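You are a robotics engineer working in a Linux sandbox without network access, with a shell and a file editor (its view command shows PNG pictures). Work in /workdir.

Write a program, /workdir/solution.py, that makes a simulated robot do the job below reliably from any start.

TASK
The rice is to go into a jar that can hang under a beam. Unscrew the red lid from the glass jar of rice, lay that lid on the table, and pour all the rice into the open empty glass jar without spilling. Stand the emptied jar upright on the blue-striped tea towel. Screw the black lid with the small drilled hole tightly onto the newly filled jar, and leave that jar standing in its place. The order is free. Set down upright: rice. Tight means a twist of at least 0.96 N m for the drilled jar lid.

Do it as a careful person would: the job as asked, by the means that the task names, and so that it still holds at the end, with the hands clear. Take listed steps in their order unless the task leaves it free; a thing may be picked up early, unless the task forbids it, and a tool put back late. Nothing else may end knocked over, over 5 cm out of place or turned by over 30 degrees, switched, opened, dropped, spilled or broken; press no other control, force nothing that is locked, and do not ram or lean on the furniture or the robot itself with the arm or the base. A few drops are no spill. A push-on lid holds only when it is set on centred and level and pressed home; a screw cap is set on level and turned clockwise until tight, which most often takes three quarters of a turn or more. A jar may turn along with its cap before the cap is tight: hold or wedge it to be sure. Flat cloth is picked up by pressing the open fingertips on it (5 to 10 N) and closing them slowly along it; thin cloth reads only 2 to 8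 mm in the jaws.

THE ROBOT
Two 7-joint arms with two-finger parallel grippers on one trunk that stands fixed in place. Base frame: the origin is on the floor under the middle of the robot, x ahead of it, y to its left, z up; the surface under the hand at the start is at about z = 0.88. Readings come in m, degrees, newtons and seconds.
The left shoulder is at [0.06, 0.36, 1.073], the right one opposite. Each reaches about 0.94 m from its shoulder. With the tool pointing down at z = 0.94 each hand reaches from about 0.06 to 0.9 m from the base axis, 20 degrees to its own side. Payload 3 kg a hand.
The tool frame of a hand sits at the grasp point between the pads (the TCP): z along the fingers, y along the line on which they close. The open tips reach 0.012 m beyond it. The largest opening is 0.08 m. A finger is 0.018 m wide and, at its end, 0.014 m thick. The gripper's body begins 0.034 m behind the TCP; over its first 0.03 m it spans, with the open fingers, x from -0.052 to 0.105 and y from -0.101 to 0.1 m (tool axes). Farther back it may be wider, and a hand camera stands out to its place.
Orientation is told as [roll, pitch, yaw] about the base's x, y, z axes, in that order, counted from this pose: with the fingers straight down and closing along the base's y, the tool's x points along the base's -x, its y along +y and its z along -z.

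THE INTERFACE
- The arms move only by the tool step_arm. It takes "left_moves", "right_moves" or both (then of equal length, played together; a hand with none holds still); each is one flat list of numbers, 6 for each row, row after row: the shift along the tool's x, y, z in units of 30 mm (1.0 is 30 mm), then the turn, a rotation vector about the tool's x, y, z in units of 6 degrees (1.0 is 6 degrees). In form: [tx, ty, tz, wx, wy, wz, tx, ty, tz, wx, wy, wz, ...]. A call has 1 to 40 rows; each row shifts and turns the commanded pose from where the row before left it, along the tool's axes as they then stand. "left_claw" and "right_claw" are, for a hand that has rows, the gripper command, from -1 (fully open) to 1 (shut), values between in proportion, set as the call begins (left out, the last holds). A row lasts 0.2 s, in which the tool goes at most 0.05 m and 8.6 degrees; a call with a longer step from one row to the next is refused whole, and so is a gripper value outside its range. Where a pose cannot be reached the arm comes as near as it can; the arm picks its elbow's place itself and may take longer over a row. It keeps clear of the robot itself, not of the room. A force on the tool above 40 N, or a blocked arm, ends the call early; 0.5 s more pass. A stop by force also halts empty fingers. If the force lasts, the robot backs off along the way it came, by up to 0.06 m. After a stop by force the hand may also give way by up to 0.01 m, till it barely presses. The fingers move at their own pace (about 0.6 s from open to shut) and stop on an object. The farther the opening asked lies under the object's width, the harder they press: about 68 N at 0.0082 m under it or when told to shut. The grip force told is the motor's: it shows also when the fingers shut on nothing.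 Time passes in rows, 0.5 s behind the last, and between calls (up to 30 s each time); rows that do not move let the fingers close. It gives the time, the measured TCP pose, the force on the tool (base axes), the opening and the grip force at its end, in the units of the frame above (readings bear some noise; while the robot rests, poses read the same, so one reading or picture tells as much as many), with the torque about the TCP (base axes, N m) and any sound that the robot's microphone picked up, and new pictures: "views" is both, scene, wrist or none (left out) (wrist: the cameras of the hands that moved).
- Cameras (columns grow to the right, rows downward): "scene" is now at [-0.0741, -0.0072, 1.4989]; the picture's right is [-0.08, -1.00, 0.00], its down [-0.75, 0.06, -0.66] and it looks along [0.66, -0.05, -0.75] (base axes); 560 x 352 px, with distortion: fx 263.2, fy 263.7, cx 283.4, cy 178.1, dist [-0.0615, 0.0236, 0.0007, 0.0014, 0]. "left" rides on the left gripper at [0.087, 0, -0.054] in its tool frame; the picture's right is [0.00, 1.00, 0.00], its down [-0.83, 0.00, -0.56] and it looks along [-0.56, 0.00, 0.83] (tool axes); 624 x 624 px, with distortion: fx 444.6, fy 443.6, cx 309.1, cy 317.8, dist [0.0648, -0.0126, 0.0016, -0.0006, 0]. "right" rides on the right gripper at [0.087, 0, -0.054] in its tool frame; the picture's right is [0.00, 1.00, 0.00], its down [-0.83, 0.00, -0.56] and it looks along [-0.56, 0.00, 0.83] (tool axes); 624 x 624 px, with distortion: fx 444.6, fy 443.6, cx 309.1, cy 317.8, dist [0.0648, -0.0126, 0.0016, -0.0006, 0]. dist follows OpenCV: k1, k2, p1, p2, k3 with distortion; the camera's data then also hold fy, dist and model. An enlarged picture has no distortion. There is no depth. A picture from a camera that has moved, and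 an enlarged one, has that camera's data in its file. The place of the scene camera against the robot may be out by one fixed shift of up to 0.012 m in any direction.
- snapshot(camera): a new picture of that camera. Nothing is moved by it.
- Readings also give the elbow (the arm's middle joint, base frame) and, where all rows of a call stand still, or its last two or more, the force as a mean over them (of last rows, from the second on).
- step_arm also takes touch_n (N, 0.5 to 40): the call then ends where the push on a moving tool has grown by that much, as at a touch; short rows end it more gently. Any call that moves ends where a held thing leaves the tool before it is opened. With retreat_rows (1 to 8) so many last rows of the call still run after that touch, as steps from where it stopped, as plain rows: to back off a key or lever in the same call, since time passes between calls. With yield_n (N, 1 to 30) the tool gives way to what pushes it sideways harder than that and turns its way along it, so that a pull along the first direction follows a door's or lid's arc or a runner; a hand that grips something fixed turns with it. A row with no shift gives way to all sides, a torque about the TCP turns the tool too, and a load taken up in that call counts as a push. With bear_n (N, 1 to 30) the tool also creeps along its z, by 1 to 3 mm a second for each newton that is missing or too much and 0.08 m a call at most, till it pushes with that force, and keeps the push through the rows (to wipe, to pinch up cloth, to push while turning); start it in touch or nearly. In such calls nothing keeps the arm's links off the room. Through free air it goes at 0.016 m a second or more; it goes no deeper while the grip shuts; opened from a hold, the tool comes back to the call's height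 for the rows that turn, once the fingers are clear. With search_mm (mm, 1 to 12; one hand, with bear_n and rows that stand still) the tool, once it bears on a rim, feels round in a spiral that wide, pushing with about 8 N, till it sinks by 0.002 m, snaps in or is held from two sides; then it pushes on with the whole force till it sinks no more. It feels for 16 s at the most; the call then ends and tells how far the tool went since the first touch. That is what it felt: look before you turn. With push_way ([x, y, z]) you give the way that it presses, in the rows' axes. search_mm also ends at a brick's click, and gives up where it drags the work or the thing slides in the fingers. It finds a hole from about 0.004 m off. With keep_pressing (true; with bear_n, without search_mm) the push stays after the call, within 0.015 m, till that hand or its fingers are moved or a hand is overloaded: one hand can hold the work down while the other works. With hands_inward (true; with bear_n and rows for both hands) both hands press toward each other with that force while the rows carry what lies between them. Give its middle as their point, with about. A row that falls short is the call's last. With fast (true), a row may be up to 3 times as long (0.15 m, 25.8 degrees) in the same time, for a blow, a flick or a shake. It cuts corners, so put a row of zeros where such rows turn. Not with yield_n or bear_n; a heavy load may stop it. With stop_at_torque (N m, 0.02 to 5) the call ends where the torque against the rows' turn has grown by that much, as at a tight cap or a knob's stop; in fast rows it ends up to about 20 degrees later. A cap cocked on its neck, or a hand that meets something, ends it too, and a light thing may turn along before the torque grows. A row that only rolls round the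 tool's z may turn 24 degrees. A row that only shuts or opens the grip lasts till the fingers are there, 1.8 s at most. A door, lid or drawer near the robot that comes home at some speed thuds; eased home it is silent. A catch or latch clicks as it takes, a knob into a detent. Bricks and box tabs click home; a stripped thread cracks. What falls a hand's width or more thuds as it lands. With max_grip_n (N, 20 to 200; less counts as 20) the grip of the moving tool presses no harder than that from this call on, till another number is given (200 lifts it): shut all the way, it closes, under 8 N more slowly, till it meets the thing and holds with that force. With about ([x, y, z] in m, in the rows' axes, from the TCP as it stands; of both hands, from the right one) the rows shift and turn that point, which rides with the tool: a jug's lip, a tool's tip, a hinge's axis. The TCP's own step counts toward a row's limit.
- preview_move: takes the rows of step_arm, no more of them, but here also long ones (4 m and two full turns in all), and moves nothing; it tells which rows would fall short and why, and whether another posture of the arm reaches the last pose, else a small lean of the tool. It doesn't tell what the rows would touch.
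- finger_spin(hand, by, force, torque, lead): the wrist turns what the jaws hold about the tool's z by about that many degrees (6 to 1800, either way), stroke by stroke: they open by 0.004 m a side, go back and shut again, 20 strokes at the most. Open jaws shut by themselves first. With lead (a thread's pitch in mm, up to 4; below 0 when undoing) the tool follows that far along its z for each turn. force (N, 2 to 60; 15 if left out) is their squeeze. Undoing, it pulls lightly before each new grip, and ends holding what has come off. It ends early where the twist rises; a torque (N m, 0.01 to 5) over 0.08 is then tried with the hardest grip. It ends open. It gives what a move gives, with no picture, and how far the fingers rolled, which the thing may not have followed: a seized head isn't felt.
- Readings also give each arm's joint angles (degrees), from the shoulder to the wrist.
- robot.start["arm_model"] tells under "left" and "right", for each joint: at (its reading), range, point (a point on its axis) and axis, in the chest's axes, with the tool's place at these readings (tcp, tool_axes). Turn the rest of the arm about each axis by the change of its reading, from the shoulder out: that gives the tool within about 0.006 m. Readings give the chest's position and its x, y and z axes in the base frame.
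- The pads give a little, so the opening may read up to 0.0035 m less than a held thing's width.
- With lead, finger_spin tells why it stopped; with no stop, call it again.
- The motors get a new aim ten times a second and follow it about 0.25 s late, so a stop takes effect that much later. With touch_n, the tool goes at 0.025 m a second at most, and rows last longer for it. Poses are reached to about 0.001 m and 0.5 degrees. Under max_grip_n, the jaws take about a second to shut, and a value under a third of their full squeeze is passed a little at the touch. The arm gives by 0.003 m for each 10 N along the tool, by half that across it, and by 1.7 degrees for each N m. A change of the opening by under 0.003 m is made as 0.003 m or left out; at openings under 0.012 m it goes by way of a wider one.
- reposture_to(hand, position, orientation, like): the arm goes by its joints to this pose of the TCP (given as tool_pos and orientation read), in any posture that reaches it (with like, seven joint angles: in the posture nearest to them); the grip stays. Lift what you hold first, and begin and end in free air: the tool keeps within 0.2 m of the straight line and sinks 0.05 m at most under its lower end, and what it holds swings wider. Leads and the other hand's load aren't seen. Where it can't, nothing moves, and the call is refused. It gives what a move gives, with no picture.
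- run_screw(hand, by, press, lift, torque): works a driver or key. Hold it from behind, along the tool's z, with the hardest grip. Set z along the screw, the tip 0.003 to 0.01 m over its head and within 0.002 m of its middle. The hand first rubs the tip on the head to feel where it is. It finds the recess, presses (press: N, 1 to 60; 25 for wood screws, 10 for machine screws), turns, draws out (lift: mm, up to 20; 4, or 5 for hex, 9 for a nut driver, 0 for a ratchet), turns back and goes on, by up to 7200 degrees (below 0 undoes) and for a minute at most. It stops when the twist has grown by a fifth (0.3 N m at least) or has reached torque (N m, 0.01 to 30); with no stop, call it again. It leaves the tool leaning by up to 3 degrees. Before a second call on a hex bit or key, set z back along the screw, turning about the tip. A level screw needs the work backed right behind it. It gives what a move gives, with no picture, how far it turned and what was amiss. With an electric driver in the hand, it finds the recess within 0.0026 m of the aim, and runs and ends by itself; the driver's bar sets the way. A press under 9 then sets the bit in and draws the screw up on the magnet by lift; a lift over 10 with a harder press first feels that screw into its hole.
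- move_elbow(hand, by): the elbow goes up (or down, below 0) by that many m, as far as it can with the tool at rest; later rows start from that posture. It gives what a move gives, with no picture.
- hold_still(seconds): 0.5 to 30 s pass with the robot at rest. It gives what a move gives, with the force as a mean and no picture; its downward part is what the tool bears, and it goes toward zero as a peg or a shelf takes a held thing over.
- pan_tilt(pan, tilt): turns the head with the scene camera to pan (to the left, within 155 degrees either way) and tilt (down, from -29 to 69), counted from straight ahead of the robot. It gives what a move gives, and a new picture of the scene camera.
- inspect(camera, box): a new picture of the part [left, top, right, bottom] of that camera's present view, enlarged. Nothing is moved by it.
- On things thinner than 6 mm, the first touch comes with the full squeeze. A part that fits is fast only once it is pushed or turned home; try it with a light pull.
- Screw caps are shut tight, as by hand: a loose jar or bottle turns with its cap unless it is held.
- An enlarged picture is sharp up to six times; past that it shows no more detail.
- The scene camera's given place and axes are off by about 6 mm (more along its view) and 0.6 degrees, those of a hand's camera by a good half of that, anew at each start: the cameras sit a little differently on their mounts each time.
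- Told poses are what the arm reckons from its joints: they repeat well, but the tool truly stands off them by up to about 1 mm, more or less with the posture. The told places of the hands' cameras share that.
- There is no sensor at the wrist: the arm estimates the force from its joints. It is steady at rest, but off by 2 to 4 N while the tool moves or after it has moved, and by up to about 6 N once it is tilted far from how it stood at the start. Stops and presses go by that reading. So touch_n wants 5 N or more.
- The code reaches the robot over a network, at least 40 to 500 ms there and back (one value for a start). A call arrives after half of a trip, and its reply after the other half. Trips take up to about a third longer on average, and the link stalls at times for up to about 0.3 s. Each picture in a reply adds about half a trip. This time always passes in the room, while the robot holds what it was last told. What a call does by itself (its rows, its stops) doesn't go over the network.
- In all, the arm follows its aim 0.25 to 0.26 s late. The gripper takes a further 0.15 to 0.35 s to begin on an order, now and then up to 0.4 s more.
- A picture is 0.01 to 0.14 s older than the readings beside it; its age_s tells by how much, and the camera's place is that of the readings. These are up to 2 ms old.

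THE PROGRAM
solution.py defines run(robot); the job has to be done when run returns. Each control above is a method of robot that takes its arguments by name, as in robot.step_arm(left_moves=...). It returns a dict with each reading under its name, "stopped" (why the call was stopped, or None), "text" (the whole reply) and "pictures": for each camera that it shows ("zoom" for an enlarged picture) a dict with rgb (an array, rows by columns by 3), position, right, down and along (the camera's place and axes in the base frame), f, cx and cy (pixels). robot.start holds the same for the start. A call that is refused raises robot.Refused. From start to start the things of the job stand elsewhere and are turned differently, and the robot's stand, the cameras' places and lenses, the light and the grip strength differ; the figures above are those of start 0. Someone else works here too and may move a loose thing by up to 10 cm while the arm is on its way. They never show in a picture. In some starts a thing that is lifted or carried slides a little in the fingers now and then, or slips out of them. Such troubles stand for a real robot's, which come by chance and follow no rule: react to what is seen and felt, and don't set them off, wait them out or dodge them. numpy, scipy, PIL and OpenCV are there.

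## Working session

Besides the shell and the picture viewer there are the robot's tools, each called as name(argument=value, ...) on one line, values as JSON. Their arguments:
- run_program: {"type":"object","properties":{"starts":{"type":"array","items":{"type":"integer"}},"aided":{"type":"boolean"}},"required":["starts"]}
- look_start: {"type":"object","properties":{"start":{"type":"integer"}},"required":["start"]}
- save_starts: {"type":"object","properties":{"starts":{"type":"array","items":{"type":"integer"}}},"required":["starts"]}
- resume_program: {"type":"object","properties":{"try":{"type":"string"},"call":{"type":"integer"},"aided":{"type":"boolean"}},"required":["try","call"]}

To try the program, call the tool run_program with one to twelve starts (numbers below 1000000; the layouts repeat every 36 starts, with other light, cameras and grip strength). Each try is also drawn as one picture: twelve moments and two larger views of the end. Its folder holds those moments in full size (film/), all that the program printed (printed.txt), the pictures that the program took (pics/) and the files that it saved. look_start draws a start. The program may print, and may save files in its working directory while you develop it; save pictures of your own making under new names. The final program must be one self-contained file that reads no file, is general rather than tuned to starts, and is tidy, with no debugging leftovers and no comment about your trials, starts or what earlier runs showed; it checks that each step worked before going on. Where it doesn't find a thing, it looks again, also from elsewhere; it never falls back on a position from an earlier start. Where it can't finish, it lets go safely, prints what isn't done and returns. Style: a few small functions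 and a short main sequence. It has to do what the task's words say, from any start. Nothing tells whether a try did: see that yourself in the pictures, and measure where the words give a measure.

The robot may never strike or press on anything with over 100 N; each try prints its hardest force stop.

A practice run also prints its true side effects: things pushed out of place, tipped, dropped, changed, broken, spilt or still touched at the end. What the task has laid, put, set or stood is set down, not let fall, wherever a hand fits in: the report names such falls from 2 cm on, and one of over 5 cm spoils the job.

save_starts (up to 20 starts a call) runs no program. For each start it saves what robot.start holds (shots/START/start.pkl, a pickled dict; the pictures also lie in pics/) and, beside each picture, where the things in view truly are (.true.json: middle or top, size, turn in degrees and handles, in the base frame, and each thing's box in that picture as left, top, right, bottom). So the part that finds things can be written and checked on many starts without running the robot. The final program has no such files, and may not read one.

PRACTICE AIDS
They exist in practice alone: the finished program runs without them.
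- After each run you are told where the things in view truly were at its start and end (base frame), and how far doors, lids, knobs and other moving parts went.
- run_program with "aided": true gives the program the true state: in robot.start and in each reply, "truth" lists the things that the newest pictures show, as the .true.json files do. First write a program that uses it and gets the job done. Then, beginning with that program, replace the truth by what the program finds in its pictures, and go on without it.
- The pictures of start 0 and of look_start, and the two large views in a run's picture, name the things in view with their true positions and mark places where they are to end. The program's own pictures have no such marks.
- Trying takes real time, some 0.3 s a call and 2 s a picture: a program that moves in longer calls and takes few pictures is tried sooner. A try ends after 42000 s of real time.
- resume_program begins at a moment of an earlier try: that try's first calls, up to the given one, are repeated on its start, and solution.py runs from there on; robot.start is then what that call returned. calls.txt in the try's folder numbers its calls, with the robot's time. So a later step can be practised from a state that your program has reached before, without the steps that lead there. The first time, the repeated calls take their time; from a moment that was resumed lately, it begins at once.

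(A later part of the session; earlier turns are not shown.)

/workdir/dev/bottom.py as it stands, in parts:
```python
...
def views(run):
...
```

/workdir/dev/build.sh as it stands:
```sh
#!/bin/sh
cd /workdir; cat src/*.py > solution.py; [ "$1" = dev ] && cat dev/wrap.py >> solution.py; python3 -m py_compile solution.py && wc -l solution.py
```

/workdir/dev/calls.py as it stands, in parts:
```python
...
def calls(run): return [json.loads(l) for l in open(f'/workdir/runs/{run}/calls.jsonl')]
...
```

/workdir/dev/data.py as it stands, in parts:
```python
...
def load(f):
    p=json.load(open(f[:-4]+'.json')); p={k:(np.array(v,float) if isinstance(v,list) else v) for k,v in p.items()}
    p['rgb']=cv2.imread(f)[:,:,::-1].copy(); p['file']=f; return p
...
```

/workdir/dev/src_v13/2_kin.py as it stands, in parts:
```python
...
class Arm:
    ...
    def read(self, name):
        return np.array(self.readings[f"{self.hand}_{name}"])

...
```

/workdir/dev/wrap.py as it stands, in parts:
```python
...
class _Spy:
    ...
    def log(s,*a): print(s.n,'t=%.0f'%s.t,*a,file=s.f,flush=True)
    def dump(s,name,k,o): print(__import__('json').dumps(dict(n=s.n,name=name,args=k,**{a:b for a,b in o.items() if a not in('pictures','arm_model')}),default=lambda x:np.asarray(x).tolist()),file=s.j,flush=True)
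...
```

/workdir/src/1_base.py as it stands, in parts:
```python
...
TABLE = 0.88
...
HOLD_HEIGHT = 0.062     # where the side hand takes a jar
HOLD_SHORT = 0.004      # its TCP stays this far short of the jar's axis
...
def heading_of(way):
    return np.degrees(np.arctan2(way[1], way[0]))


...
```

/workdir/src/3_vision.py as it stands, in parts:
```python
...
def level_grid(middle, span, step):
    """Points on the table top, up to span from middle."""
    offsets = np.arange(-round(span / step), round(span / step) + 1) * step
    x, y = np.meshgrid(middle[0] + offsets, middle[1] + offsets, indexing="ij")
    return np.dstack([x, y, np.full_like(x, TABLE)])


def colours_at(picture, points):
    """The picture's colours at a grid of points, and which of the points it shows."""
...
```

View /workdir/dev/v.png

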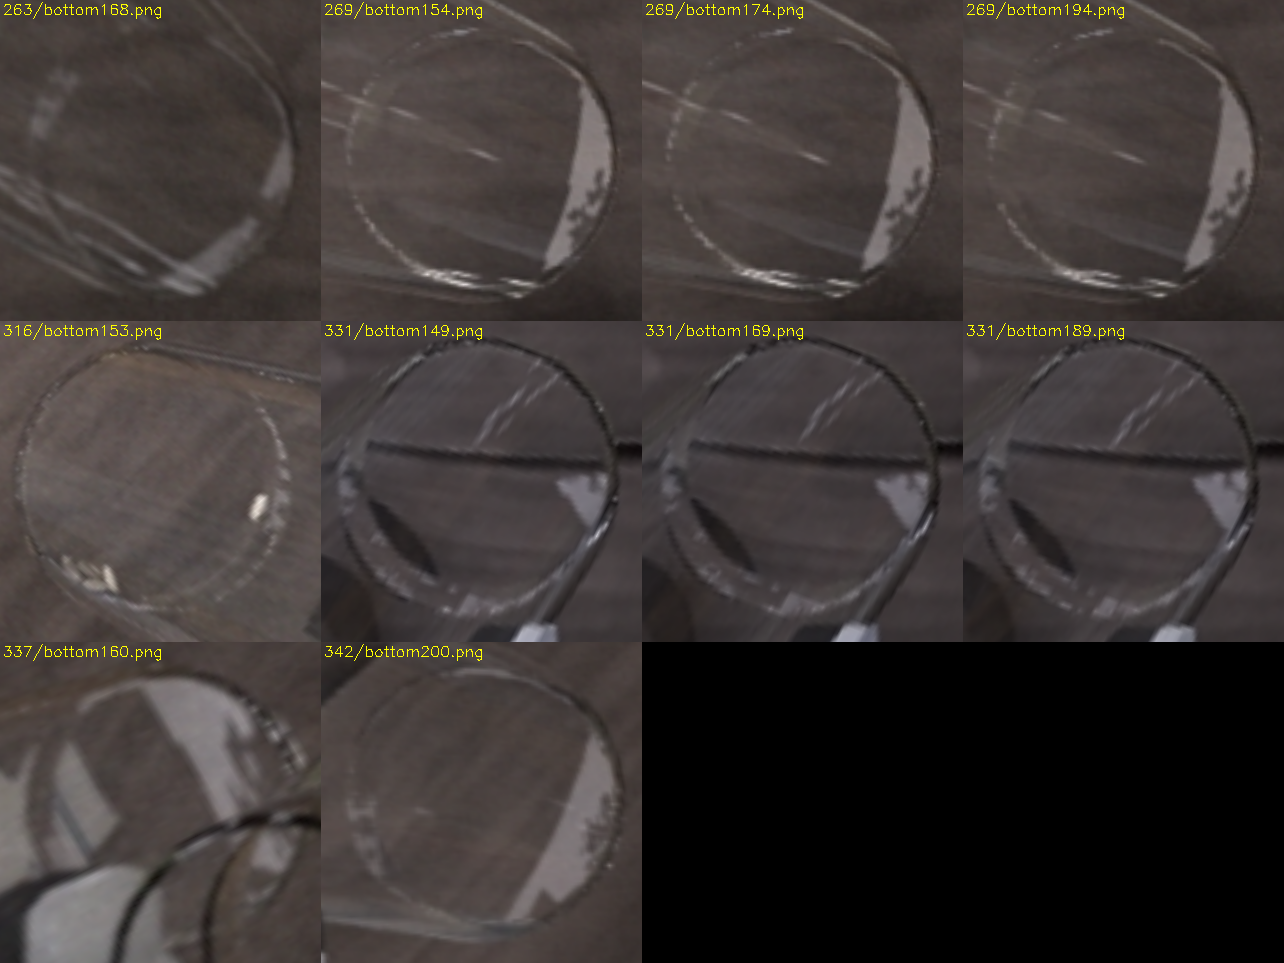

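```bash
cd /workdir; ls dev; ls runs/*/left.png | wc -l; grep -c "slip .* at 150" runs/05*/log.txt; ls runs/054_start316/pics | head -80; cat dev/left2.py; ls dev/*grain*
```

```text
bottom.py
bottom2.py
bottom3.py
bottoms.pkl
build.sh
cal.py
calls.py
casts.py
data.py
ed.py
exp_flip.py
exp_lift.py
exp_room.py
exp_seat.py
exp_shake.py
flipplan.py
grain.py
inhand.py
inhand2.py
kin0.py
left.py
left2.py
lib0.py
lidcol.py
m0.png
m12.png
m18.png
m24.png
m30.png
m6.png
maps0.pkl
maps1.pkl
mont.py
noturn.py
o1.txt
o2.txt
off.py
p1.txt
p2.txt
pa1.txt
pa2.txt
pa_new.txt
pa_old.txt
plan_all.py
plan_diag.py
plan_real.py
plan_test.py
post.py
pr.sh
pr1.txt
pr2.txt
pr3.txt
pr4.txt
pr5.txt
probe.pkl
probe.py
prof.py
rimview.py
ring_dims.py
samples.pkl
slides.py
src_v1
src_v10
src_v11
src_v12
src_v13
src_v2
src_v3
src_v4
src_v5
src_v6
src_v7
src_v8
src_v9
sum.py
t1.py
t10.py
t11.py
t12.py
t13.py
t14.py
t15.py
t16.py
t17.pkl
t17.py
t18.py
t19.py
t2.py
t20.py
t21.py
t22.py
t23.py
t24.py
t25.py
t26.py
t27.py
t28.py
t29.py
t3.py
t30.py
t31.py
t32.py
t33.py
t4.py
t5.py
t6.py
t65.py
t7.py
t8.py
t86.py
t9.py
t_nogate.py
t_pale.py
t_pale2.py
t_pale3.py
t_slip.py
tile.py
towel.py
v.png
vis_test.py
wrap.py
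14
runs/050_start141/log.txt:0
runs/050_start145/log.txt:1
runs/050_start149/log.txt:1
runs/050_start150/log.txt:2
runs/050_start151/log.txt:1
runs/050_start152/log.txt:2
runs/050_start155/log.txt:1
runs/050_start164/log.txt:1
runs/050_start174/log.txt:1
runs/050_start197/log.txt:2
runs/051_start141/log.txt:1
runs/051_start151/log.txt:1
runs/051_start257/log.txt:1
runs/051_start259/log.txt:1
runs/051_start260/log.txt:1
runs/051_start263/log.txt:2
runs/051_start269/log.txt:2
runs/051_start281/log.txt:1
runs/052_start290/log.txt:1
runs/052_start293/log.txt:1
runs/052_start294/log.txt:1
runs/052_start296/log.txt:0
runs/052_start303/log.txt:1
runs/052_start307/log.txt:1
runs/052_start309/log.txt:1
runs/052_start314/log.txt:1
runs/052_start317/log.txt:1
runs/052_start323/log.txt:2
runs/053_start296/log.txt:1
runs/053_start299/log.txt:1
runs/053_start305/log.txt:1
runs/053_start308/log.txt:1
runs/053_start316/log.txt:2
runs/053_start325/log.txt:1
runs/053_start327/log.txt:2
runs/053_start332/log.txt:1
runs/054_start263/log.txt:1
runs/054_start269/log.txt:3
runs/054_start316/log.txt:1
runs/054_start331/log.txt:3
runs/054_start337/log.txt:1
runs/054_start342/log.txt:1
000_left.json
000_left.png
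000_right.json
000_right.png
000_scene.json
000_scene.png
017_left.json
017_left.png
023_left.json
023_left.png
029_right.json
029_right.png
036_right.json
036_right.png
041_right.json
041_right.png
046_right.json
046_right.png
061_left.json
061_left.png
063_left.json
063_left.png
066_left.json
066_left.png
068_left.json
068_left.png
071_left.json
071_left.png
086_right.json
086_right.png
088_right.json
088_right.png
091_right.json
091_right.png
093_right.json
093_right.png
095_right.json
095_right.png
105_left.json
105_left.png
112_left.json
112_left.png
121_right.json
121_right.png
124_right.json
124_right.png
154_right.json
154_right.png
168_right.json
168_right.png
169_left.json
169_left.png
171_left.json
171_left.png
173_left.json
173_left.png
176_left.json
176_left.png
178_left.json
178_left.png
180_left.json
180_left.png
183_left.json
183_left.png
188_right.json
188_right.png
198_left.json
198_left.png
206_left.json
206_left.png
211_left.json
211_left.png
217_right.json
217_right.png
222_right.json
222_right.png
227_right.json
227_right.png
232_right.json
232_right.png
import sys,glob,cv2,numpy as np
ims=[]
for f in sorted(f for a in sys.argv[1:] for f in glob.glob(f'/workdir/runs/{a}*/left.png')):
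    im=cv2.imread(f); cv2.putText(im,f.split('/')[-2],(3,14),0,.5,(0,255,255)); ims.append(im)
while len(ims)%4: ims.append(0*ims[0])
cv2.imwrite('/workdir/dev/v.png',np.vstack([np.hstack(ims[i:i+4]) for i in range(0,len(ims),4)]))
dev/grain.py
```

```bash
cd /workdir; cat dev/bottom.py dev/bottom2.py dev/bottom3.py dev/grain.py dev/exp_shake.py dev/left.py; cat runs/054_start316/pics/169_left.json | head -c 900; sed -n 1,5p runs/054_start316/calls.txt; grep -n "^15[0-4]\|^16[0-9]" runs/054_start316/calls.txt | cut -c1-150
```

```text
"""watcher's view of the held jar's bottom after the pour"""
exec(open('/workdir/dev/cal.py').read().split("def calibrations")[0])
def views(run):
    C=[json.loads(l) for l in open(run+'/calls.jsonl')]; S=snaps_of(run)
    for c in C:
        if c['name']=='hold_still':
            s=[x for x in S if x['n']>c['n']]
            if not s: continue
            s=s[0]; last=[x for x in C if x['n']<s['n'] and 'left_orientation' in x][-1]
            h='left' if s['hand']=='right' else 'right'; R=Rotation.from_euler('xyz',last[h+'_orientation'],degrees=True).as_matrix()
            yield s,make_pose(last[h+'_tool_pos'],-R[:,0],-R[:,2])
if __name__=='__main__':
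    ims=[]
    for run in sorted(glob.glob('runs/03[3-9]*/calls.jsonl')):
        run=run[:-12]
        for s,pose in views(run):
            p=load(s['file']); b=(pose@[-HOLD_HEIGHT+.004,0,HOLD_SHORT,1])[:3]
            g=level_grid(b[:2],.045,.0005)+(b[2]-TABLE)*UP; c,sh=colours_at(p,g); im=np.uint8(c*sh[...,None]).copy()
            cv2.circle(im,(90,90),64,(255,255,0),1); cv2.putText(im,run[5:].replace('start',''),(2,12),0,.45,(255,255,0)); ims.append(im)
    while len(ims)%8: ims.append(0*ims[0])
    cv2.imwrite('dev/v.png',np.vstack([np.hstack(ims[i:i+8]) for i in range(0,len(ims),8)])[...,::-1])
exec(open('/workdir/dev/bottom.py').read().split("if __name__")[0])
def specks(picture,spot,span,a,b):
    grid = level_grid(spot[:2], span, 0.0005) + (spot[2]-TABLE) * UP
    c=colours_at(picture, grid)[0]
    light = np.log(c[..., 1] + 12)
    return c,(ndimage.grey_opening(light, b) - ndimage.grey_opening(light, a))
rows=[]
for run in sorted(glob.glob('runs/0[34][0-9]*/calls.jsonl')):
    run=run[:-12]; log=open(run+'/log.txt').read()
    cam=[np.array((x.split()+[0])[:3],float)/1e3 for x in re.findall(r'camera_error \[(.*?)\]',log)]
    for s,pose in views(run):
        p=load(s['file']); p['position']=p['position']-s['pose'][:3,:3]@cam[-2:][s['hand']=='right']
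        xy=np.array(s['truth']['jam jar']['centre'][:2]); side=np.sign(pose[:2,1]@(xy-pose[:2,3]))
        b=(pose@[-HOLD_HEIGHT+.004,side*.022,HOLD_SHORT,1])[:3]
        c,sp=specks(p,b,.014,9,3); rows.append((int((sp>.3).sum()),run[5:],c,sp,int((sp>.4).sum())))
rows.sort(key=lambda r:-r[0]); print(len(rows),[(r[1],r[0],r[4]) for r in rows[:24]])
ims=[]
for n,name,c,sp,_ in rows[:16]:
    im=cv2.resize(np.vstack([np.uint8(np.clip(c*1.3,0,255)),np.uint8(np.clip(sp*400,0,255))[...,None].repeat(3,2)]),None,fx=3,fy=3); cv2.putText(im,name+' %d'%n,(2,12),0,.45,(255,255,0)); ims.append(im)
cv2.imwrite('dev/v.png',np.vstack([np.hstack(ims[:8]),np.hstack(ims[8:16])])[...,::-1])
exec(open('/workdir/dev/bottom.py').read().split("if __name__")[0])
D=[]
for run in sorted(glob.glob('runs/0[34][0-9]*/calls.jsonl')):
    run=run[:-12]; log=open(run+'/log.txt').read()
    cam=[np.array((x.split()+[0])[:3],float)/1e3 for x in re.findall(r'camera_error \[(.*?)\]',log)]
    C=[json.loads(l) for l in open(run+'/calls.jsonl')]
    for k,(s,pose) in enumerate(views(run)):
        if k or not cam: continue
        p=load(s['file']); p['position']=p['position']-s['pose'][:3,:3]@cam[-2:][s['hand']=='right']
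        xy=np.array(s['truth']['jam jar']['centre'][:2]); side=np.sign(pose[:2,1]@(xy-pose[:2,3])); h='left' if s['hand']=='right' else 'right'
        c=[c for c in C if c['name']=='hold_still'][0]; T=s['truth']['rice jar']
        rel=(np.linalg.inv(pose)@[*T['centre'],1])[:3]*1e3
        b=(pose@[-HOLD_HEIGHT+.004,side*.022,HOLD_SHORT,1])[:3]
        D.append(dict(run=run[5:],crop=colours_at(p,level_grid(b,.02,.0005)+(b[2]-TABLE)*UP)[0],w=c[h+'_width'],g=c[h+'_grip_force'],side=side,h=h,rel=rel,yaw=(T['yaw']-heading_of(pose[:3,2]))))
pickle.dump(D,open('dev/bottoms.pkl','wb'))
for d in sorted(D,key=lambda d:-d['w'])[:30]: print(d['run'],d['h'],d['side'],d['w'],d['g'],np.round(d['rel'],1),round(d['yaw']%30),round(d['yaw']%360))
ims=[]
for d in D:
    im=cv2.resize(np.uint8(np.clip(d['crop']*1.3,0,255)),(130,130)); cv2.putText(im,d['run'].replace('start',''),(2,12),0,.45,(255,255,0)); ims.append(im)
while len(ims)%12: ims.append(0*ims[0])
cv2.imwrite('dev/v.png',np.vstack([np.hstack(ims[i:i+12]) for i in range(0,len(ims),12)])[...,::-1])
exec(open('/workdir/dev/cal.py').read().split("if __name__")[0])
def grain(p,xy):
    g=level_grid(xy,.02,.0005); out=[]
    for h in(.005,.015,.025,.04):
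        c,sh=colours_at(p,g+h*UP); L=np.log(c[...,1]+12); hp=cv2.GaussianBlur(L,(0,0),1)-cv2.GaussianBlur(L,(0,0),5); out.append(np.median(np.abs(hp)))
    return np.array(out)
crops=[]
for run in sorted(r for a in sys.argv[1:] for r in glob.glob(f'/workdir/runs/{a}*')):
    log=open(run+'/log.txt').read(); S=snaps_of(run); m=list(re.finditer(r'^(\d+) t=\d+ +rim_height',log,re.M))
    if not m: continue
    i=[k for k,x in enumerate(S) if x['n']==int(m[-1][1])][0]; a,b=S[i-1],S[i+1]; xy=a['truth']['jam jar']['centre'][:2]
    print(run[-11:],grain(load(a['file']),xy),grain(load(b['file']),xy))
    crops.append(np.vstack([colours_at(load(x['file']),level_grid(xy,.05,.0008)+.015*UP)[0] for x in(a,b)]))
cv2.imwrite('dev/v.png',np.hstack(crops)[...,::-1]*1.5)

def run(robot):
    import pickle
    from PIL import Image
    R=dict(robot.start); R.setdefault('arm_model', pickle.load(open('/workdir/shots/3/start.pkl','rb'))['arm_model'])
    a=Arm(robot,'left',R); b=Arm(robot,'right',R); ims=[]
    def snap(tag):
        q=robot.snapshot(camera='right')['pictures']['right']['rgb']
        ims.append(cv2.resize(np.asarray(q)[180:600,180:600],(320,320))); print(tag,a.read('tool_pos'),a.read('orientation'),a.read('width'),a.read('grip_force'))
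    P=a.pose; xy=np.array([.662,-.106]); h=heading_of(P[:3,2])
    side=min((-1,1),key=lambda s:np.abs(pouring(xy,h,s,165)-P).sum()); print(side,pouring(xy,h,side,165)-P)
    go=lambda ts,**k:a.move(*[pouring(xy,h,side,t) for t in ts],**k)
    go([150,135,120,105,90,75,60]); snap('60')
    go([75,90,105,120,135,150,165],turn=2.5); a.call('hold_still',seconds=1); snap('again 165')
    go([172]); snap('172'); go([165])
    d=0.03/0.03
    a.step([[-d,0,0,0,0,0],[0]*6,[d,0,0,0,0,0],[0]*6]*3,fast=True); snap('axial 30 fast')
    go([150,135,120,105,90,75,45,0]); snap('0')
    go([45,75,90,105,120,135,150,165],turn=2.5); a.call('hold_still',seconds=1); snap('again 165')
    Image.fromarray(np.vstack([np.hstack(ims[:3]),np.hstack(ims[3:])])).save('shake.png')
"""crop of the emptied jar on the towel for each run given"""
import sys,json,glob,os,re,numpy as np
from PIL import Image,ImageDraw
ims=[]
for run in sys.argv[1:]:
    log=open(f'runs/{run}/log.txt').read()
    C=[json.loads(l) for l in open(f'runs/{run}/calls.jsonl')]
    pics=sorted(glob.glob(f'runs/{run}/pics/*_left.png')+glob.glob(f'runs/{run}/pics/*_right.png'))
    pics=[p for p in pics if not os.path.basename(p).startswith('000')]
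    snaps=[c for c in C if c['name']=='snapshot']
    m=re.search(r'stand_on_towel.*?\n(\d+) t=\d+ +look \w+ rice jar \[ *(\S+) +([^\s\]]+)',log,re.S)
    if not m: continue
    i=[c['n'] for c in snaps].index(int(m[1])); p=pics[i]; d=json.load(open(p[:-4]+'.json'))
    d=d.get('camera',d) if isinstance(d.get('camera'),dict) else d
    r=np.array([float(m[2]),float(m[3]),.91])-d['position']; u=d['cx']+d['f']*(r@d['right'])/(r@d['along']); v=d['cy']+d['f']*(r@d['down'])/(r@d['along'])
    im=Image.open(p).convert('RGB').crop((int(u-100),int(v-60),int(u+100),int(v+140))).resize((440,440),Image.LANCZOS); ImageDraw.Draw(im).text((3,3),run,fill='yellow'); ims.append(im)
n=min(4,len(ims)); o=Image.new('RGB',(440*n,440*((len(ims)+n-1)//n)))
for i,m in enumerate(ims): o.paste(m,(i%n*440,i//n*440))
o.save('dev/v.png')
{"position": [0.4427, -0.1293, 1.0732], "right": [0.441, -0.2554, 0.8604], "down": [0.3389, -0.8403, -0.4231], "along": [0.8311, 0.4782, -0.284], "f": 444.6, "cx": 309.1, "cy": 317.8, "fy": 443.6, "dist": [0.0648, -0.0126, 0.0016, -0.0006, 0], "model": "radial", "age_s": 0.027}1 1.7 s reposture_to
2 3.4 s reposture_to
3 5.1 s reposture_to
4 6.8 s reposture_to
5 8.4 s reposture_to
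150:150 277.4 s step_arm
151:151 279.6 s hold_still
152:152 288.1 s step_arm
153:153 288.2 s snapshot
154:154 290.7 s reposture_to
160:160 311.0 s step_arm
161:161 314.1 s step_arm
162:162 314.2 s snapshot
163:163 316.7 s reposture_to
164:164 318.6 s reposture_to
165:165 321.1 s reposture_to
166:166 322.9 s reposture_to
167:167 324.8 s reposture_to
168:168 325.6 s reposture_to
169:169 325.8 s snapshot
```

```bash
cd /workdir; python3 - <<'E'
import cv2,numpy as np
a=[cv2.imread(f'runs/054_start316/pics/{n}.png') for n in('180_left','183_left')]
b=cv2.imread('runs/054_start316/pics/188_right.png'); c=cv2.imread('runs/054_start316/pics/198_left.png')
cv2.imwrite('dev/v.png',np.vstack([np.hstack(a),np.hstack([b,c])]))
E
```

```text
(no output)
```

View /workdir/dev/v.png

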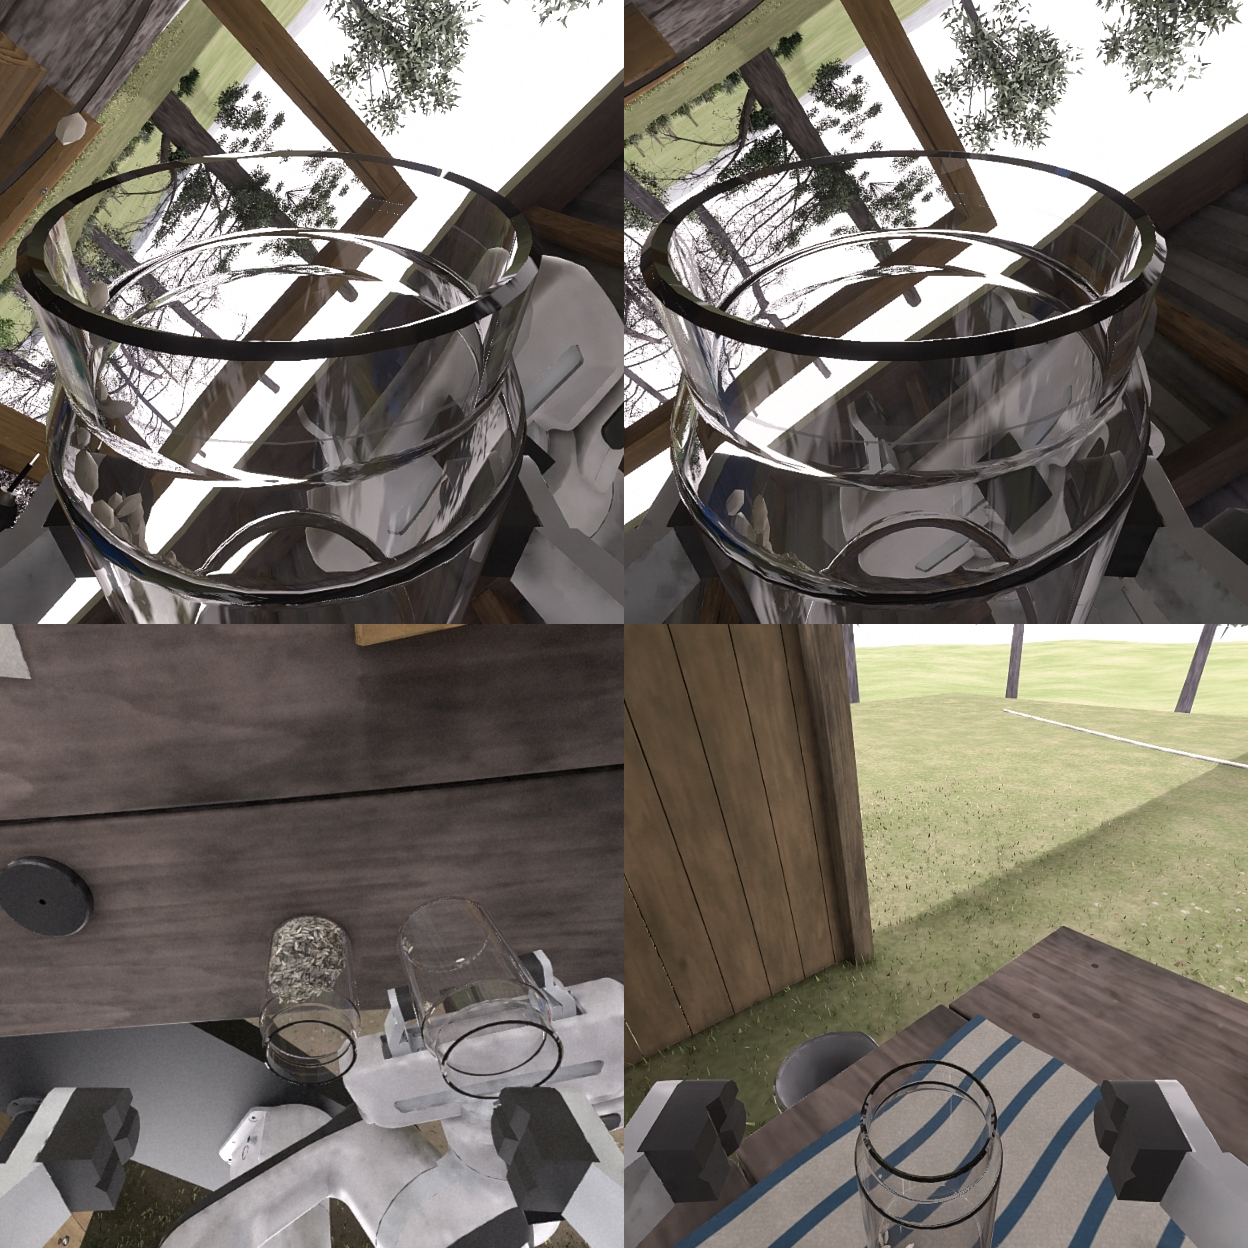

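```bash
cd /workdir; cat > dev/bottom4.py <<'E'
exec(open('/workdir/dev/bottom.py').read().split("if __name__")[0])
D=[]
for run in sorted(glob.glob('runs/0[345][0-9]*/calls.jsonl')):
    run=run[:-12]; log=open(run+'/log.txt').read()
    cam=[np.array((x.split()+[0])[:3],float)/1e3 for x in re.findall(r'camera_error \[(.*?)\]',log)]
    C=[json.loads(l) for l in open(run+'/calls.jsonl')]
    H=[c for c in C if c['name']=='hold_still']
    try: V=list(views(run))
    except Exception as e: print(run,e); continue
    for k,(s,pose) in enumerate(V):
        if len(cam)<2 or 'rice jar' not in s['truth'] or 'jam jar' not in s['truth']: continue
        p=load(s['file']); p['position']=p['position']-s['pose'][:3,:3]@cam[-2:][s['hand']=='right']
        xy=np.array(s['truth']['jam jar']['centre'][:2]); side=np.sign(pose[:2,1]@(xy-pose[:2,3])); h='left' if s['hand']=='right' else 'right'
        c=H[k]; T=s['truth']['rice jar']
        rel=(np.linalg.inv(pose)@[*T['centre'],1])[:3]*1e3
        b=(pose@[-HOLD_HEIGHT+.004+min(rel[0]/1e3,0),0,HOLD_SHORT,1])[:3]
        g=level_grid((0,0),.04,.0005); a=np.radians(heading_of(xy-b[:2])); R=np.array([[np.sin(a),np.cos(a),0],[-np.cos(a),np.sin(a),0],[0,0,1]])
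        g=g@R.T+[b[0],b[1],b[2]-TABLE]
        D.append(dict(run=run[5:].replace('start',''),k=k,file=s['file'],p={a:b for a,b in p.items() if a!='rgb'},pose=pose,xy=xy,b=b,crop=colours_at(p,g)[0],w=c[h+'_width'],g=c[h+'_grip_force'],side=side,h=h,rel=rel,yaw=(T['yaw']-heading_of(pose[:3,2]))))
pickle.dump(D,open('dev/bottoms.pkl','wb')); print(len(D))
for j in range(0,len(D),48):
    ims=[]
    for i,d in enumerate(D[j:j+48]):
        im=cv2.resize(np.uint8(np.clip(d['crop']*1.3,0,255)),(200,200)); cv2.putText(im,'%d %s.%d'%(i+j,d['run'],d['k']),(2,12),0,.45,(255,255,0)); ims.append(im)
    while len(ims)%8: ims.append(0*ims[0])
    cv2.imwrite('dev/b%d.png'%(j//48),np.vstack([np.hstack(ims[i:i+8]) for i in range(0,len(ims),8)])[...,::-1])
E
dev/build.sh dev; python3 dev/bottom4.py
```

```text
1364 solution.py
146
```

View /workdir/dev/b0.png

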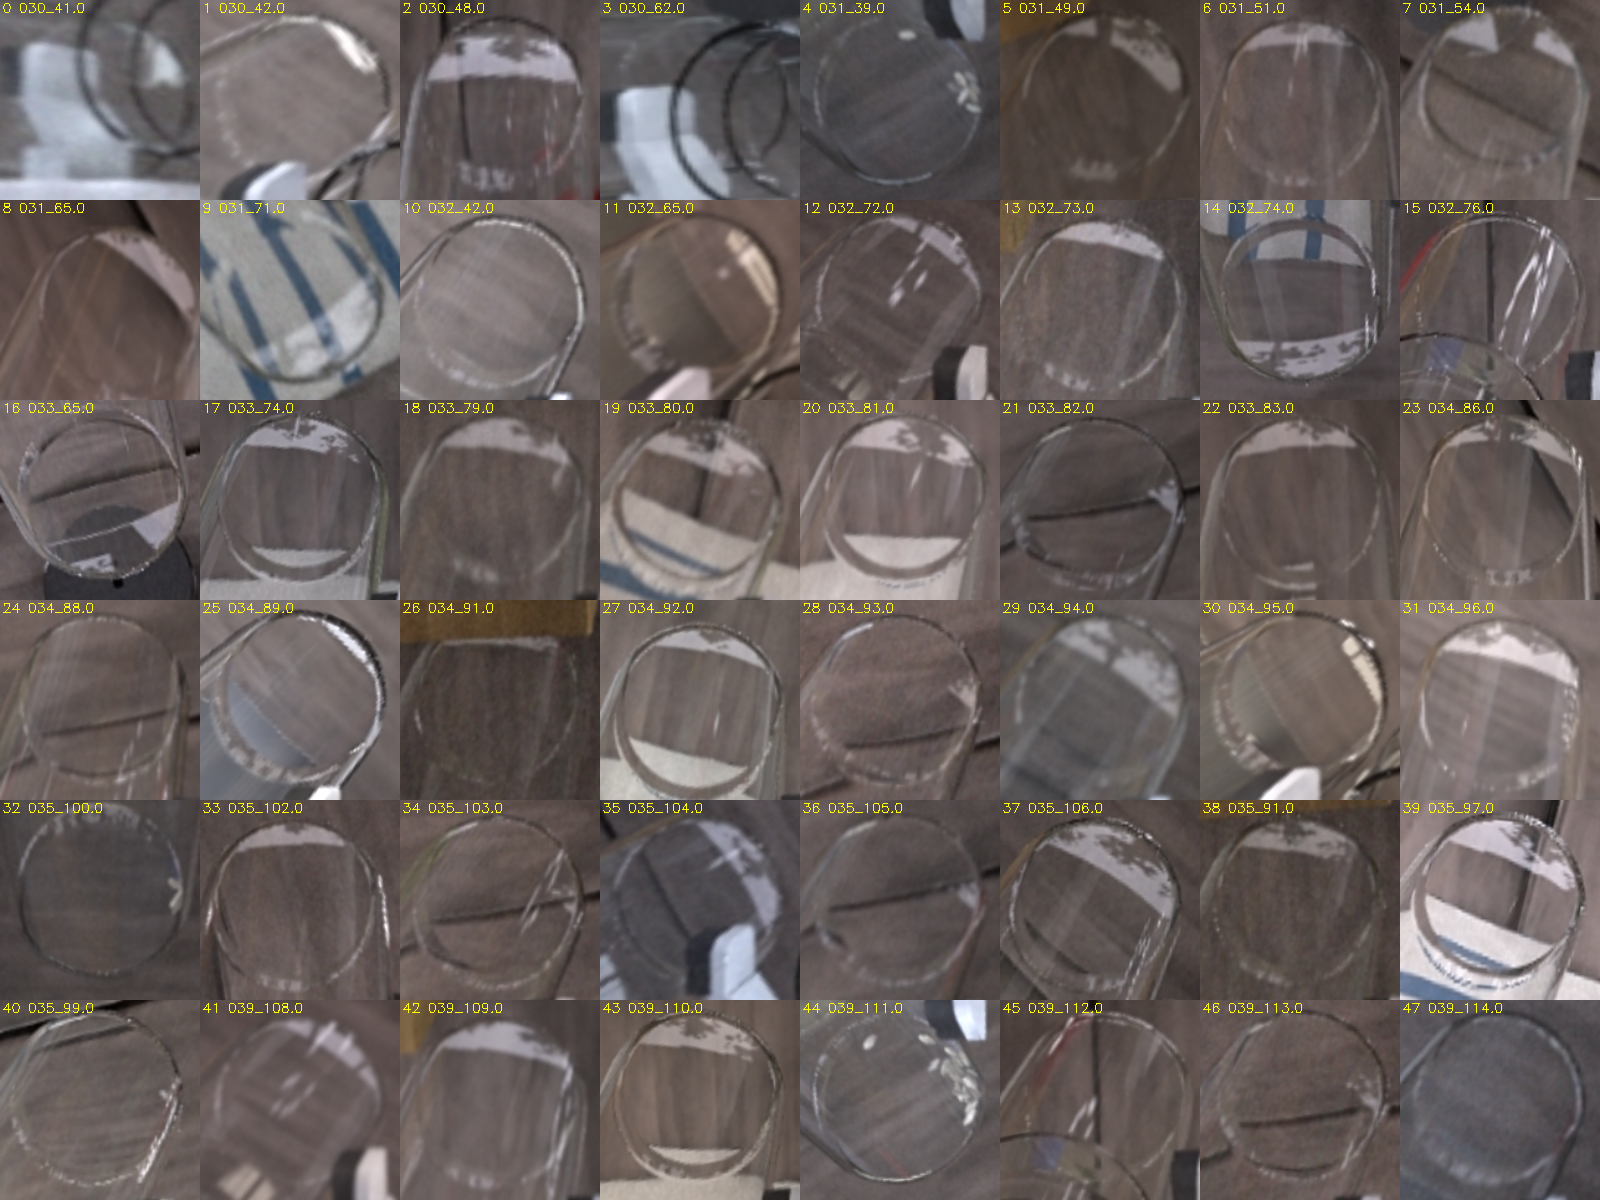

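View /workdir/dev/b1.png

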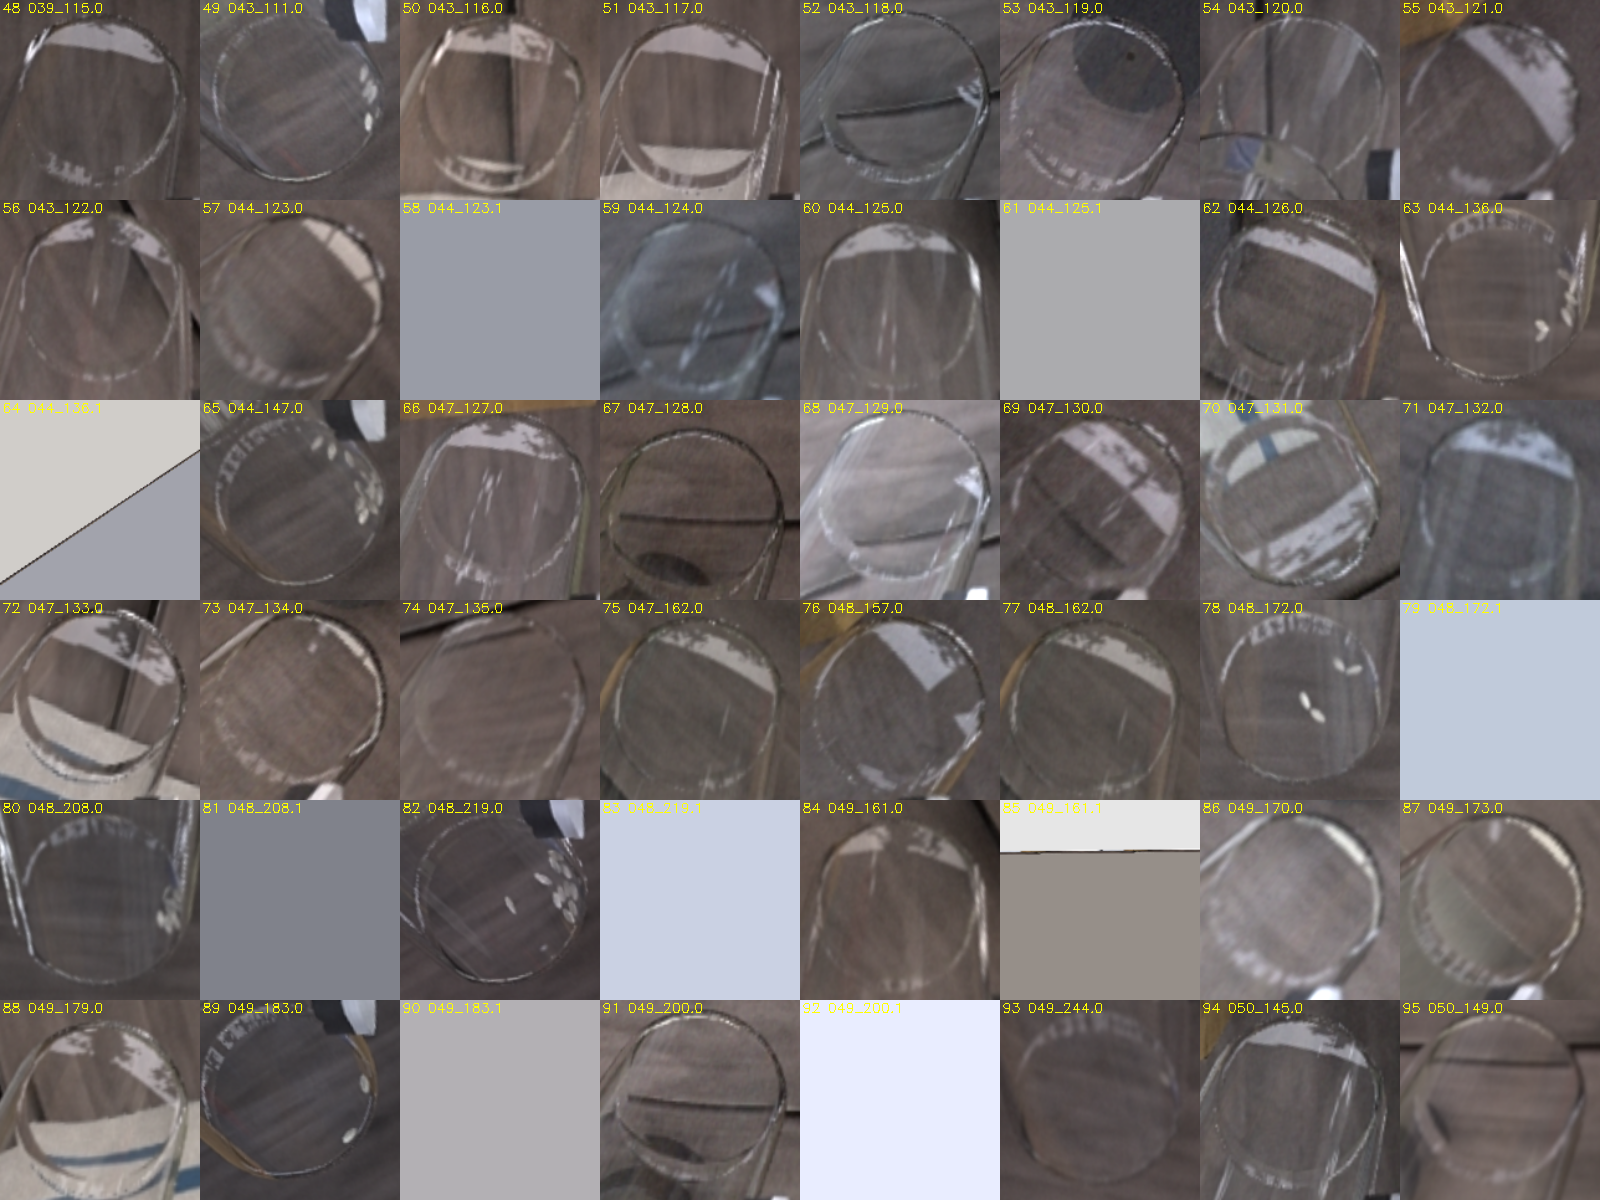

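View /workdir/dev/b2.png

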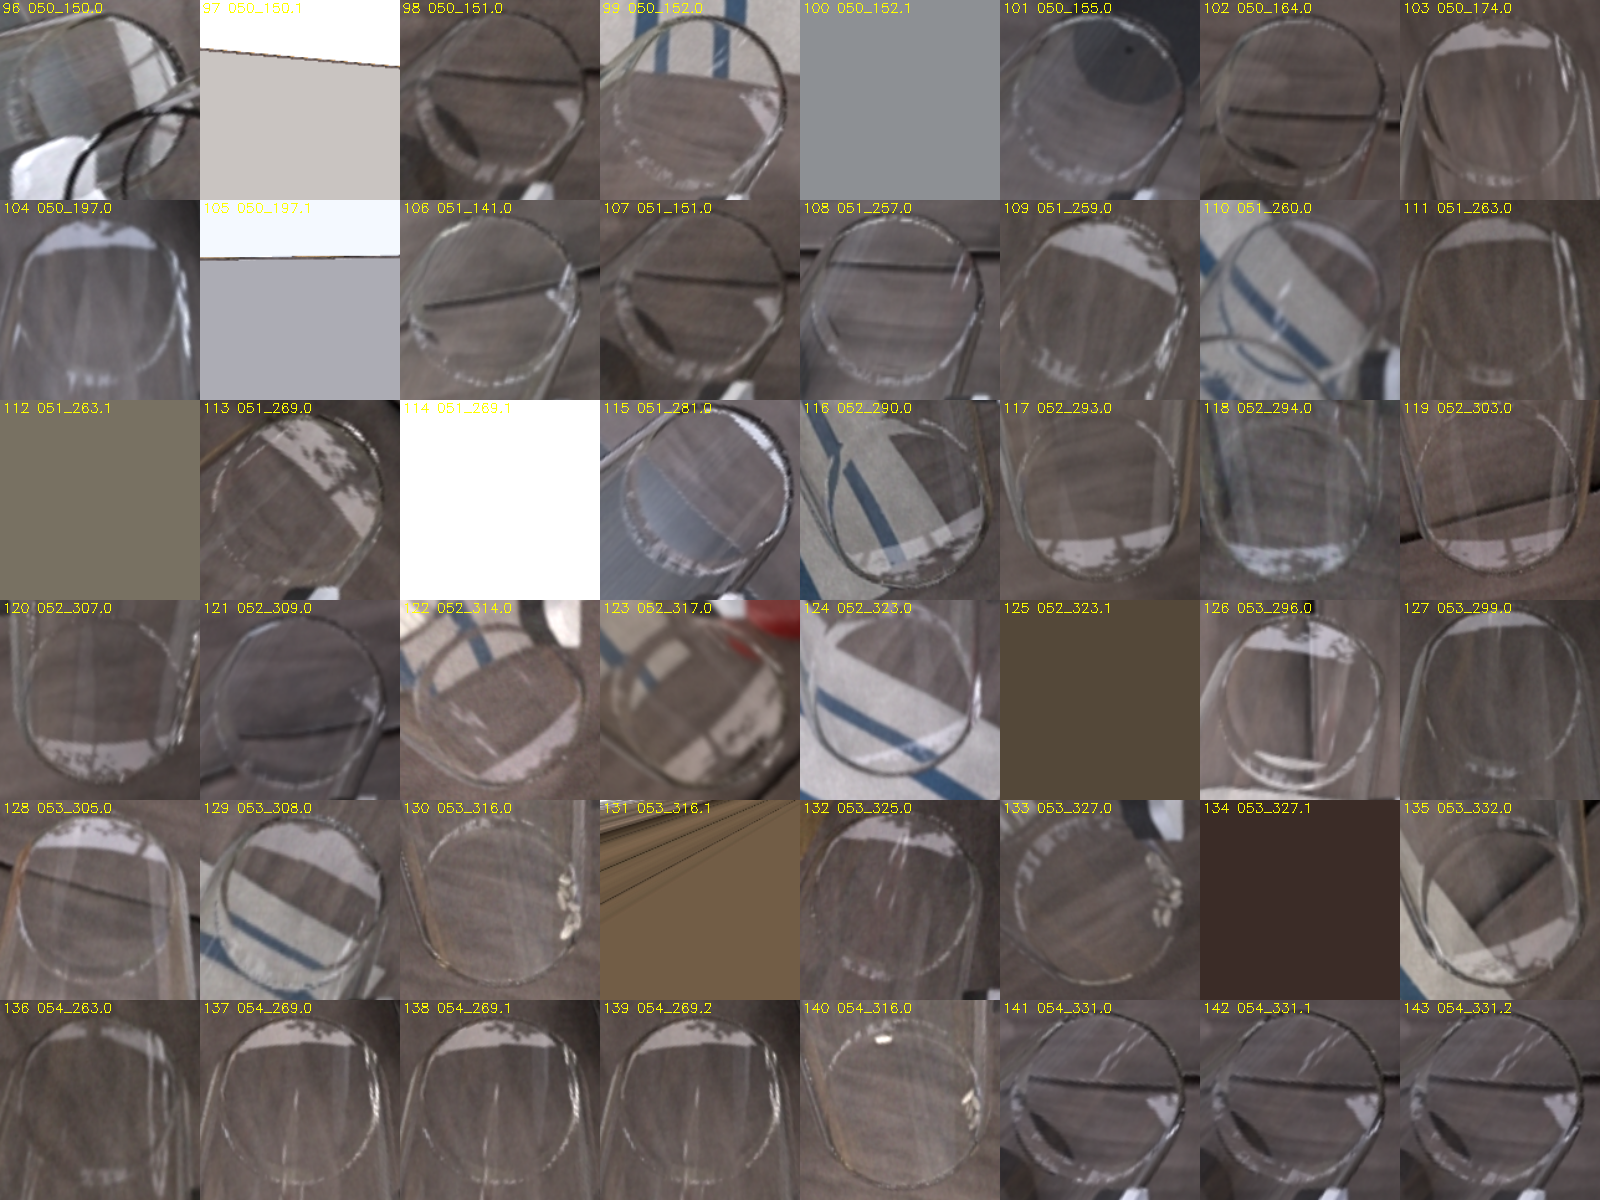

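```bash
cd /workdir; python3 - <<'E'
import pickle,numpy as np
D=pickle.load(open('dev/bottoms.pkl','rb'))
G={'031_39','035_100','039_111','043_111','044_136','044_147','048_172','048_208','048_219','049_183','053_316','053_327','054_316'}
rows=[d for d in D if d['k']==0]
for d in sorted(rows,key=lambda d:(int(d['run'].split('_')[1])%36)):
    L=int(d['run'].split('_')[1])%36
    if L in(3,28,13,18) or d['w']>=.0701 or (d['h']=='left' and d['side']==-1): print('G' if d['run'] in G else ' ',L,d['run'],d['h'],d['side'],d['w'],d['g'],np.round(d['rel'],1),'yaw',round(d['yaw']%360),'head',round(np.degrees(np.arctan2(d['pose'][1,2],d['pose'][0,2]))))
import collections
print(collections.Counter((d['h'],d['side']) for d in rows))
E
```

```text
G 3 031_39 left -1.0 0.0704 66.8 [1.1 0.2 5.1] yaw 117 head 15
G 3 039_111 left -1.0 0.0702 67.0 [0.8 0.8 4. ] yaw 117 head 15
G 3 043_111 left -1.0 0.0702 67.2 [0.4 0.5 3.5] yaw 117 head 15
G 3 044_147 left -1.0 0.0699 66.3 [ 0.  -0.6  4.5] yaw 116 head 16
G 3 048_219 left -1.0 0.0702 66.9 [0.  0.3 3.3] yaw 116 head 16
G 3 049_183 left -1.0 0.0701 65.3 [4.  0.6 2.7] yaw 115 head 15
G 3 053_327 left -1.0 0.0702 66.8 [0.1 0.3 3.8] yaw 117 head 15
  4 032_76 left 1.0 0.0701 67.3 [ 0.1 -0.8  5.2] yaw 29 head -90
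  4 039_112 left 1.0 0.0702 66.9 [0.6 0.4 5.1] yaw 29 head -90
  5 030_41 left 1.0 0.0702 66.9 [0.1 0.5 3.4] yaw 2 head 60
  5 050_149 left 1.0 0.0702 67.9 [-4.8  0.1  3.3] yaw 335 head 0
  5 051_257 left 1.0 0.0702 66.8 [ 1.1 -0.3  2.9] yaw 1 head 0
  6 052_294 right -1.0 0.0702 67.0 [ 2.3 -0.3  3.9] yaw 122 head -165
  7 051_259 left 1.0 0.0701 67.4 [ 0.4 -0.4  4.1] yaw 360 head -76
  8 033_80 left 1.0 0.0702 67.3 [ 2.5 -0.2  3.2] yaw 335 head -75
  8 051_260 right 1.0 0.0703 67.1 [0.5 0.6 2.5] yaw 183 head -45
  8 053_332 right -1.0 0.0703 67.5 [-3.   0.1  3. ] yaw 65 head 135
  10 033_82 left 1.0 0.0703 67.4 [2.4 0.  3.7] yaw 145 head -15
  10 043_118 left 1.0 0.0703 66.8 [ 1.1 -0.   4.5] yaw 149 head -14
  13 031_49 left 1.0 0.0701 67.2 [-0.2  0.6  5.8] yaw 272 head -60
  13 043_121 left 1.0 0.0699 64.9 [ 3.7 -0.1  3.4] yaw 305 head -60
  13 048_157 left 1.0 0.0702 67.2 [ 0.6 -0.1  4.2] yaw 242 head -60
  13 054_337 left 1.0 0.0701 67.0 [0.5 0.8 3.8] yaw 121 head 0
  15 031_51 left 1.0 0.0701 66.8 [ 0.5 -0.7  3.3] yaw 61 head -105
  15 044_123 left 1.0 0.0701 66.7 [-10.8   0.3   3.1] yaw 25 head 45
  15 052_303 right -1.0 0.0701 67.4 [ 3.6 -0.   3.9] yaw 244 head 165
  17 049_161 left 1.0 0.0702 67.3 [2.7 0.5 3.2] yaw 116 head -120
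  18 031_54 left 1.0 0.0695 67.0 [-0.1 -0.4  6.2] yaw 38 head -105
  18 044_126 left 1.0 0.0694 65.7 [ 0.5 -0.4  5.3] yaw 38 head -105
  18 047_162 left 1.0 0.0689 63.5 [1.2 0.2 4.3] yaw 49 head -90
  18 048_162 left 1.0 0.0684 58.8 [1.6 0.  4. ] yaw 46 head -90
  18 054_342 left 1.0 0.0696 66.6 [ 0.8 -0.3  4.5] yaw 52 head -90
  19 052_307 right -1.0 0.0702 67.2 [-0.1 -0.1  2.8] yaw 328 head 165
  20 050_164 left 1.0 0.0705 68.1 [-14.7  -0.2   2.7] yaw 56 head 0
  20 053_308 left 1.0 0.0701 67.5 [ 0.9 -0.6  3.9] yaw 118 head -60
  22 047_130 left 1.0 0.0701 66.7 [1.2 0.8 3.7] yaw 182 head -135
  23 034_95 left 1.0 0.0702 67.3 [0.7 0.  4.2] yaw 240 head 60
  23 047_131 right -1.0 0.0702 66.9 [ 1.3 -0.3  4.8] yaw 120 head 150
  24 034_96 left 1.0 0.0701 67.4 [ 0.9 -0.   4.2] yaw 358 head -150
  24 047_132 left 1.0 0.0702 67.0 [ 0.8 -0.3  3.2] yaw 358 head -150
G 28 035_100 left -1.0 0.0683 65.6 [7.7 0.3 3.7] yaw 45 head 45
G 28 044_136 left -1.0 0.0688 67.5 [-0.5 -0.4  4. ] yaw 45 head 45
G 28 048_172 left -1.0 0.0686 66.1 [0.8 0.  4. ] yaw 44 head 45
G 28 048_208 left -1.0 0.0685 67.0 [0.7 0.4 4.5] yaw 44 head 45
  28 049_244 left -1.0 0.0702 66.8 [-0.1 -0.5  4.1] yaw 57 head 61
G 28 053_316 left -1.0 0.0703 67.0 [-0.  -0.4  3.2] yaw 58 head 60
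G 28 054_316 left -1.0 0.0703 66.7 [0.8 0.2 4.1] yaw 58 head 60
  29 031_65 left 1.0 0.0728 63.3 [-7.9  1.   0.3] yaw 315 head -120
  33 035_105 left 1.0 0.0702 67.1 [ 0.5 -0.4  5.3] yaw 150 head -15
  33 051_141 left 1.0 0.0701 66.9 [-0.1  0.1  4.6] yaw 150 head -14
Counter({('left', np.float64(1.0)): 97, ('left', np.float64(-1.0)): 14, ('right', np.float64(-1.0)): 13, ('right', np.float64(1.0)): 1})
```

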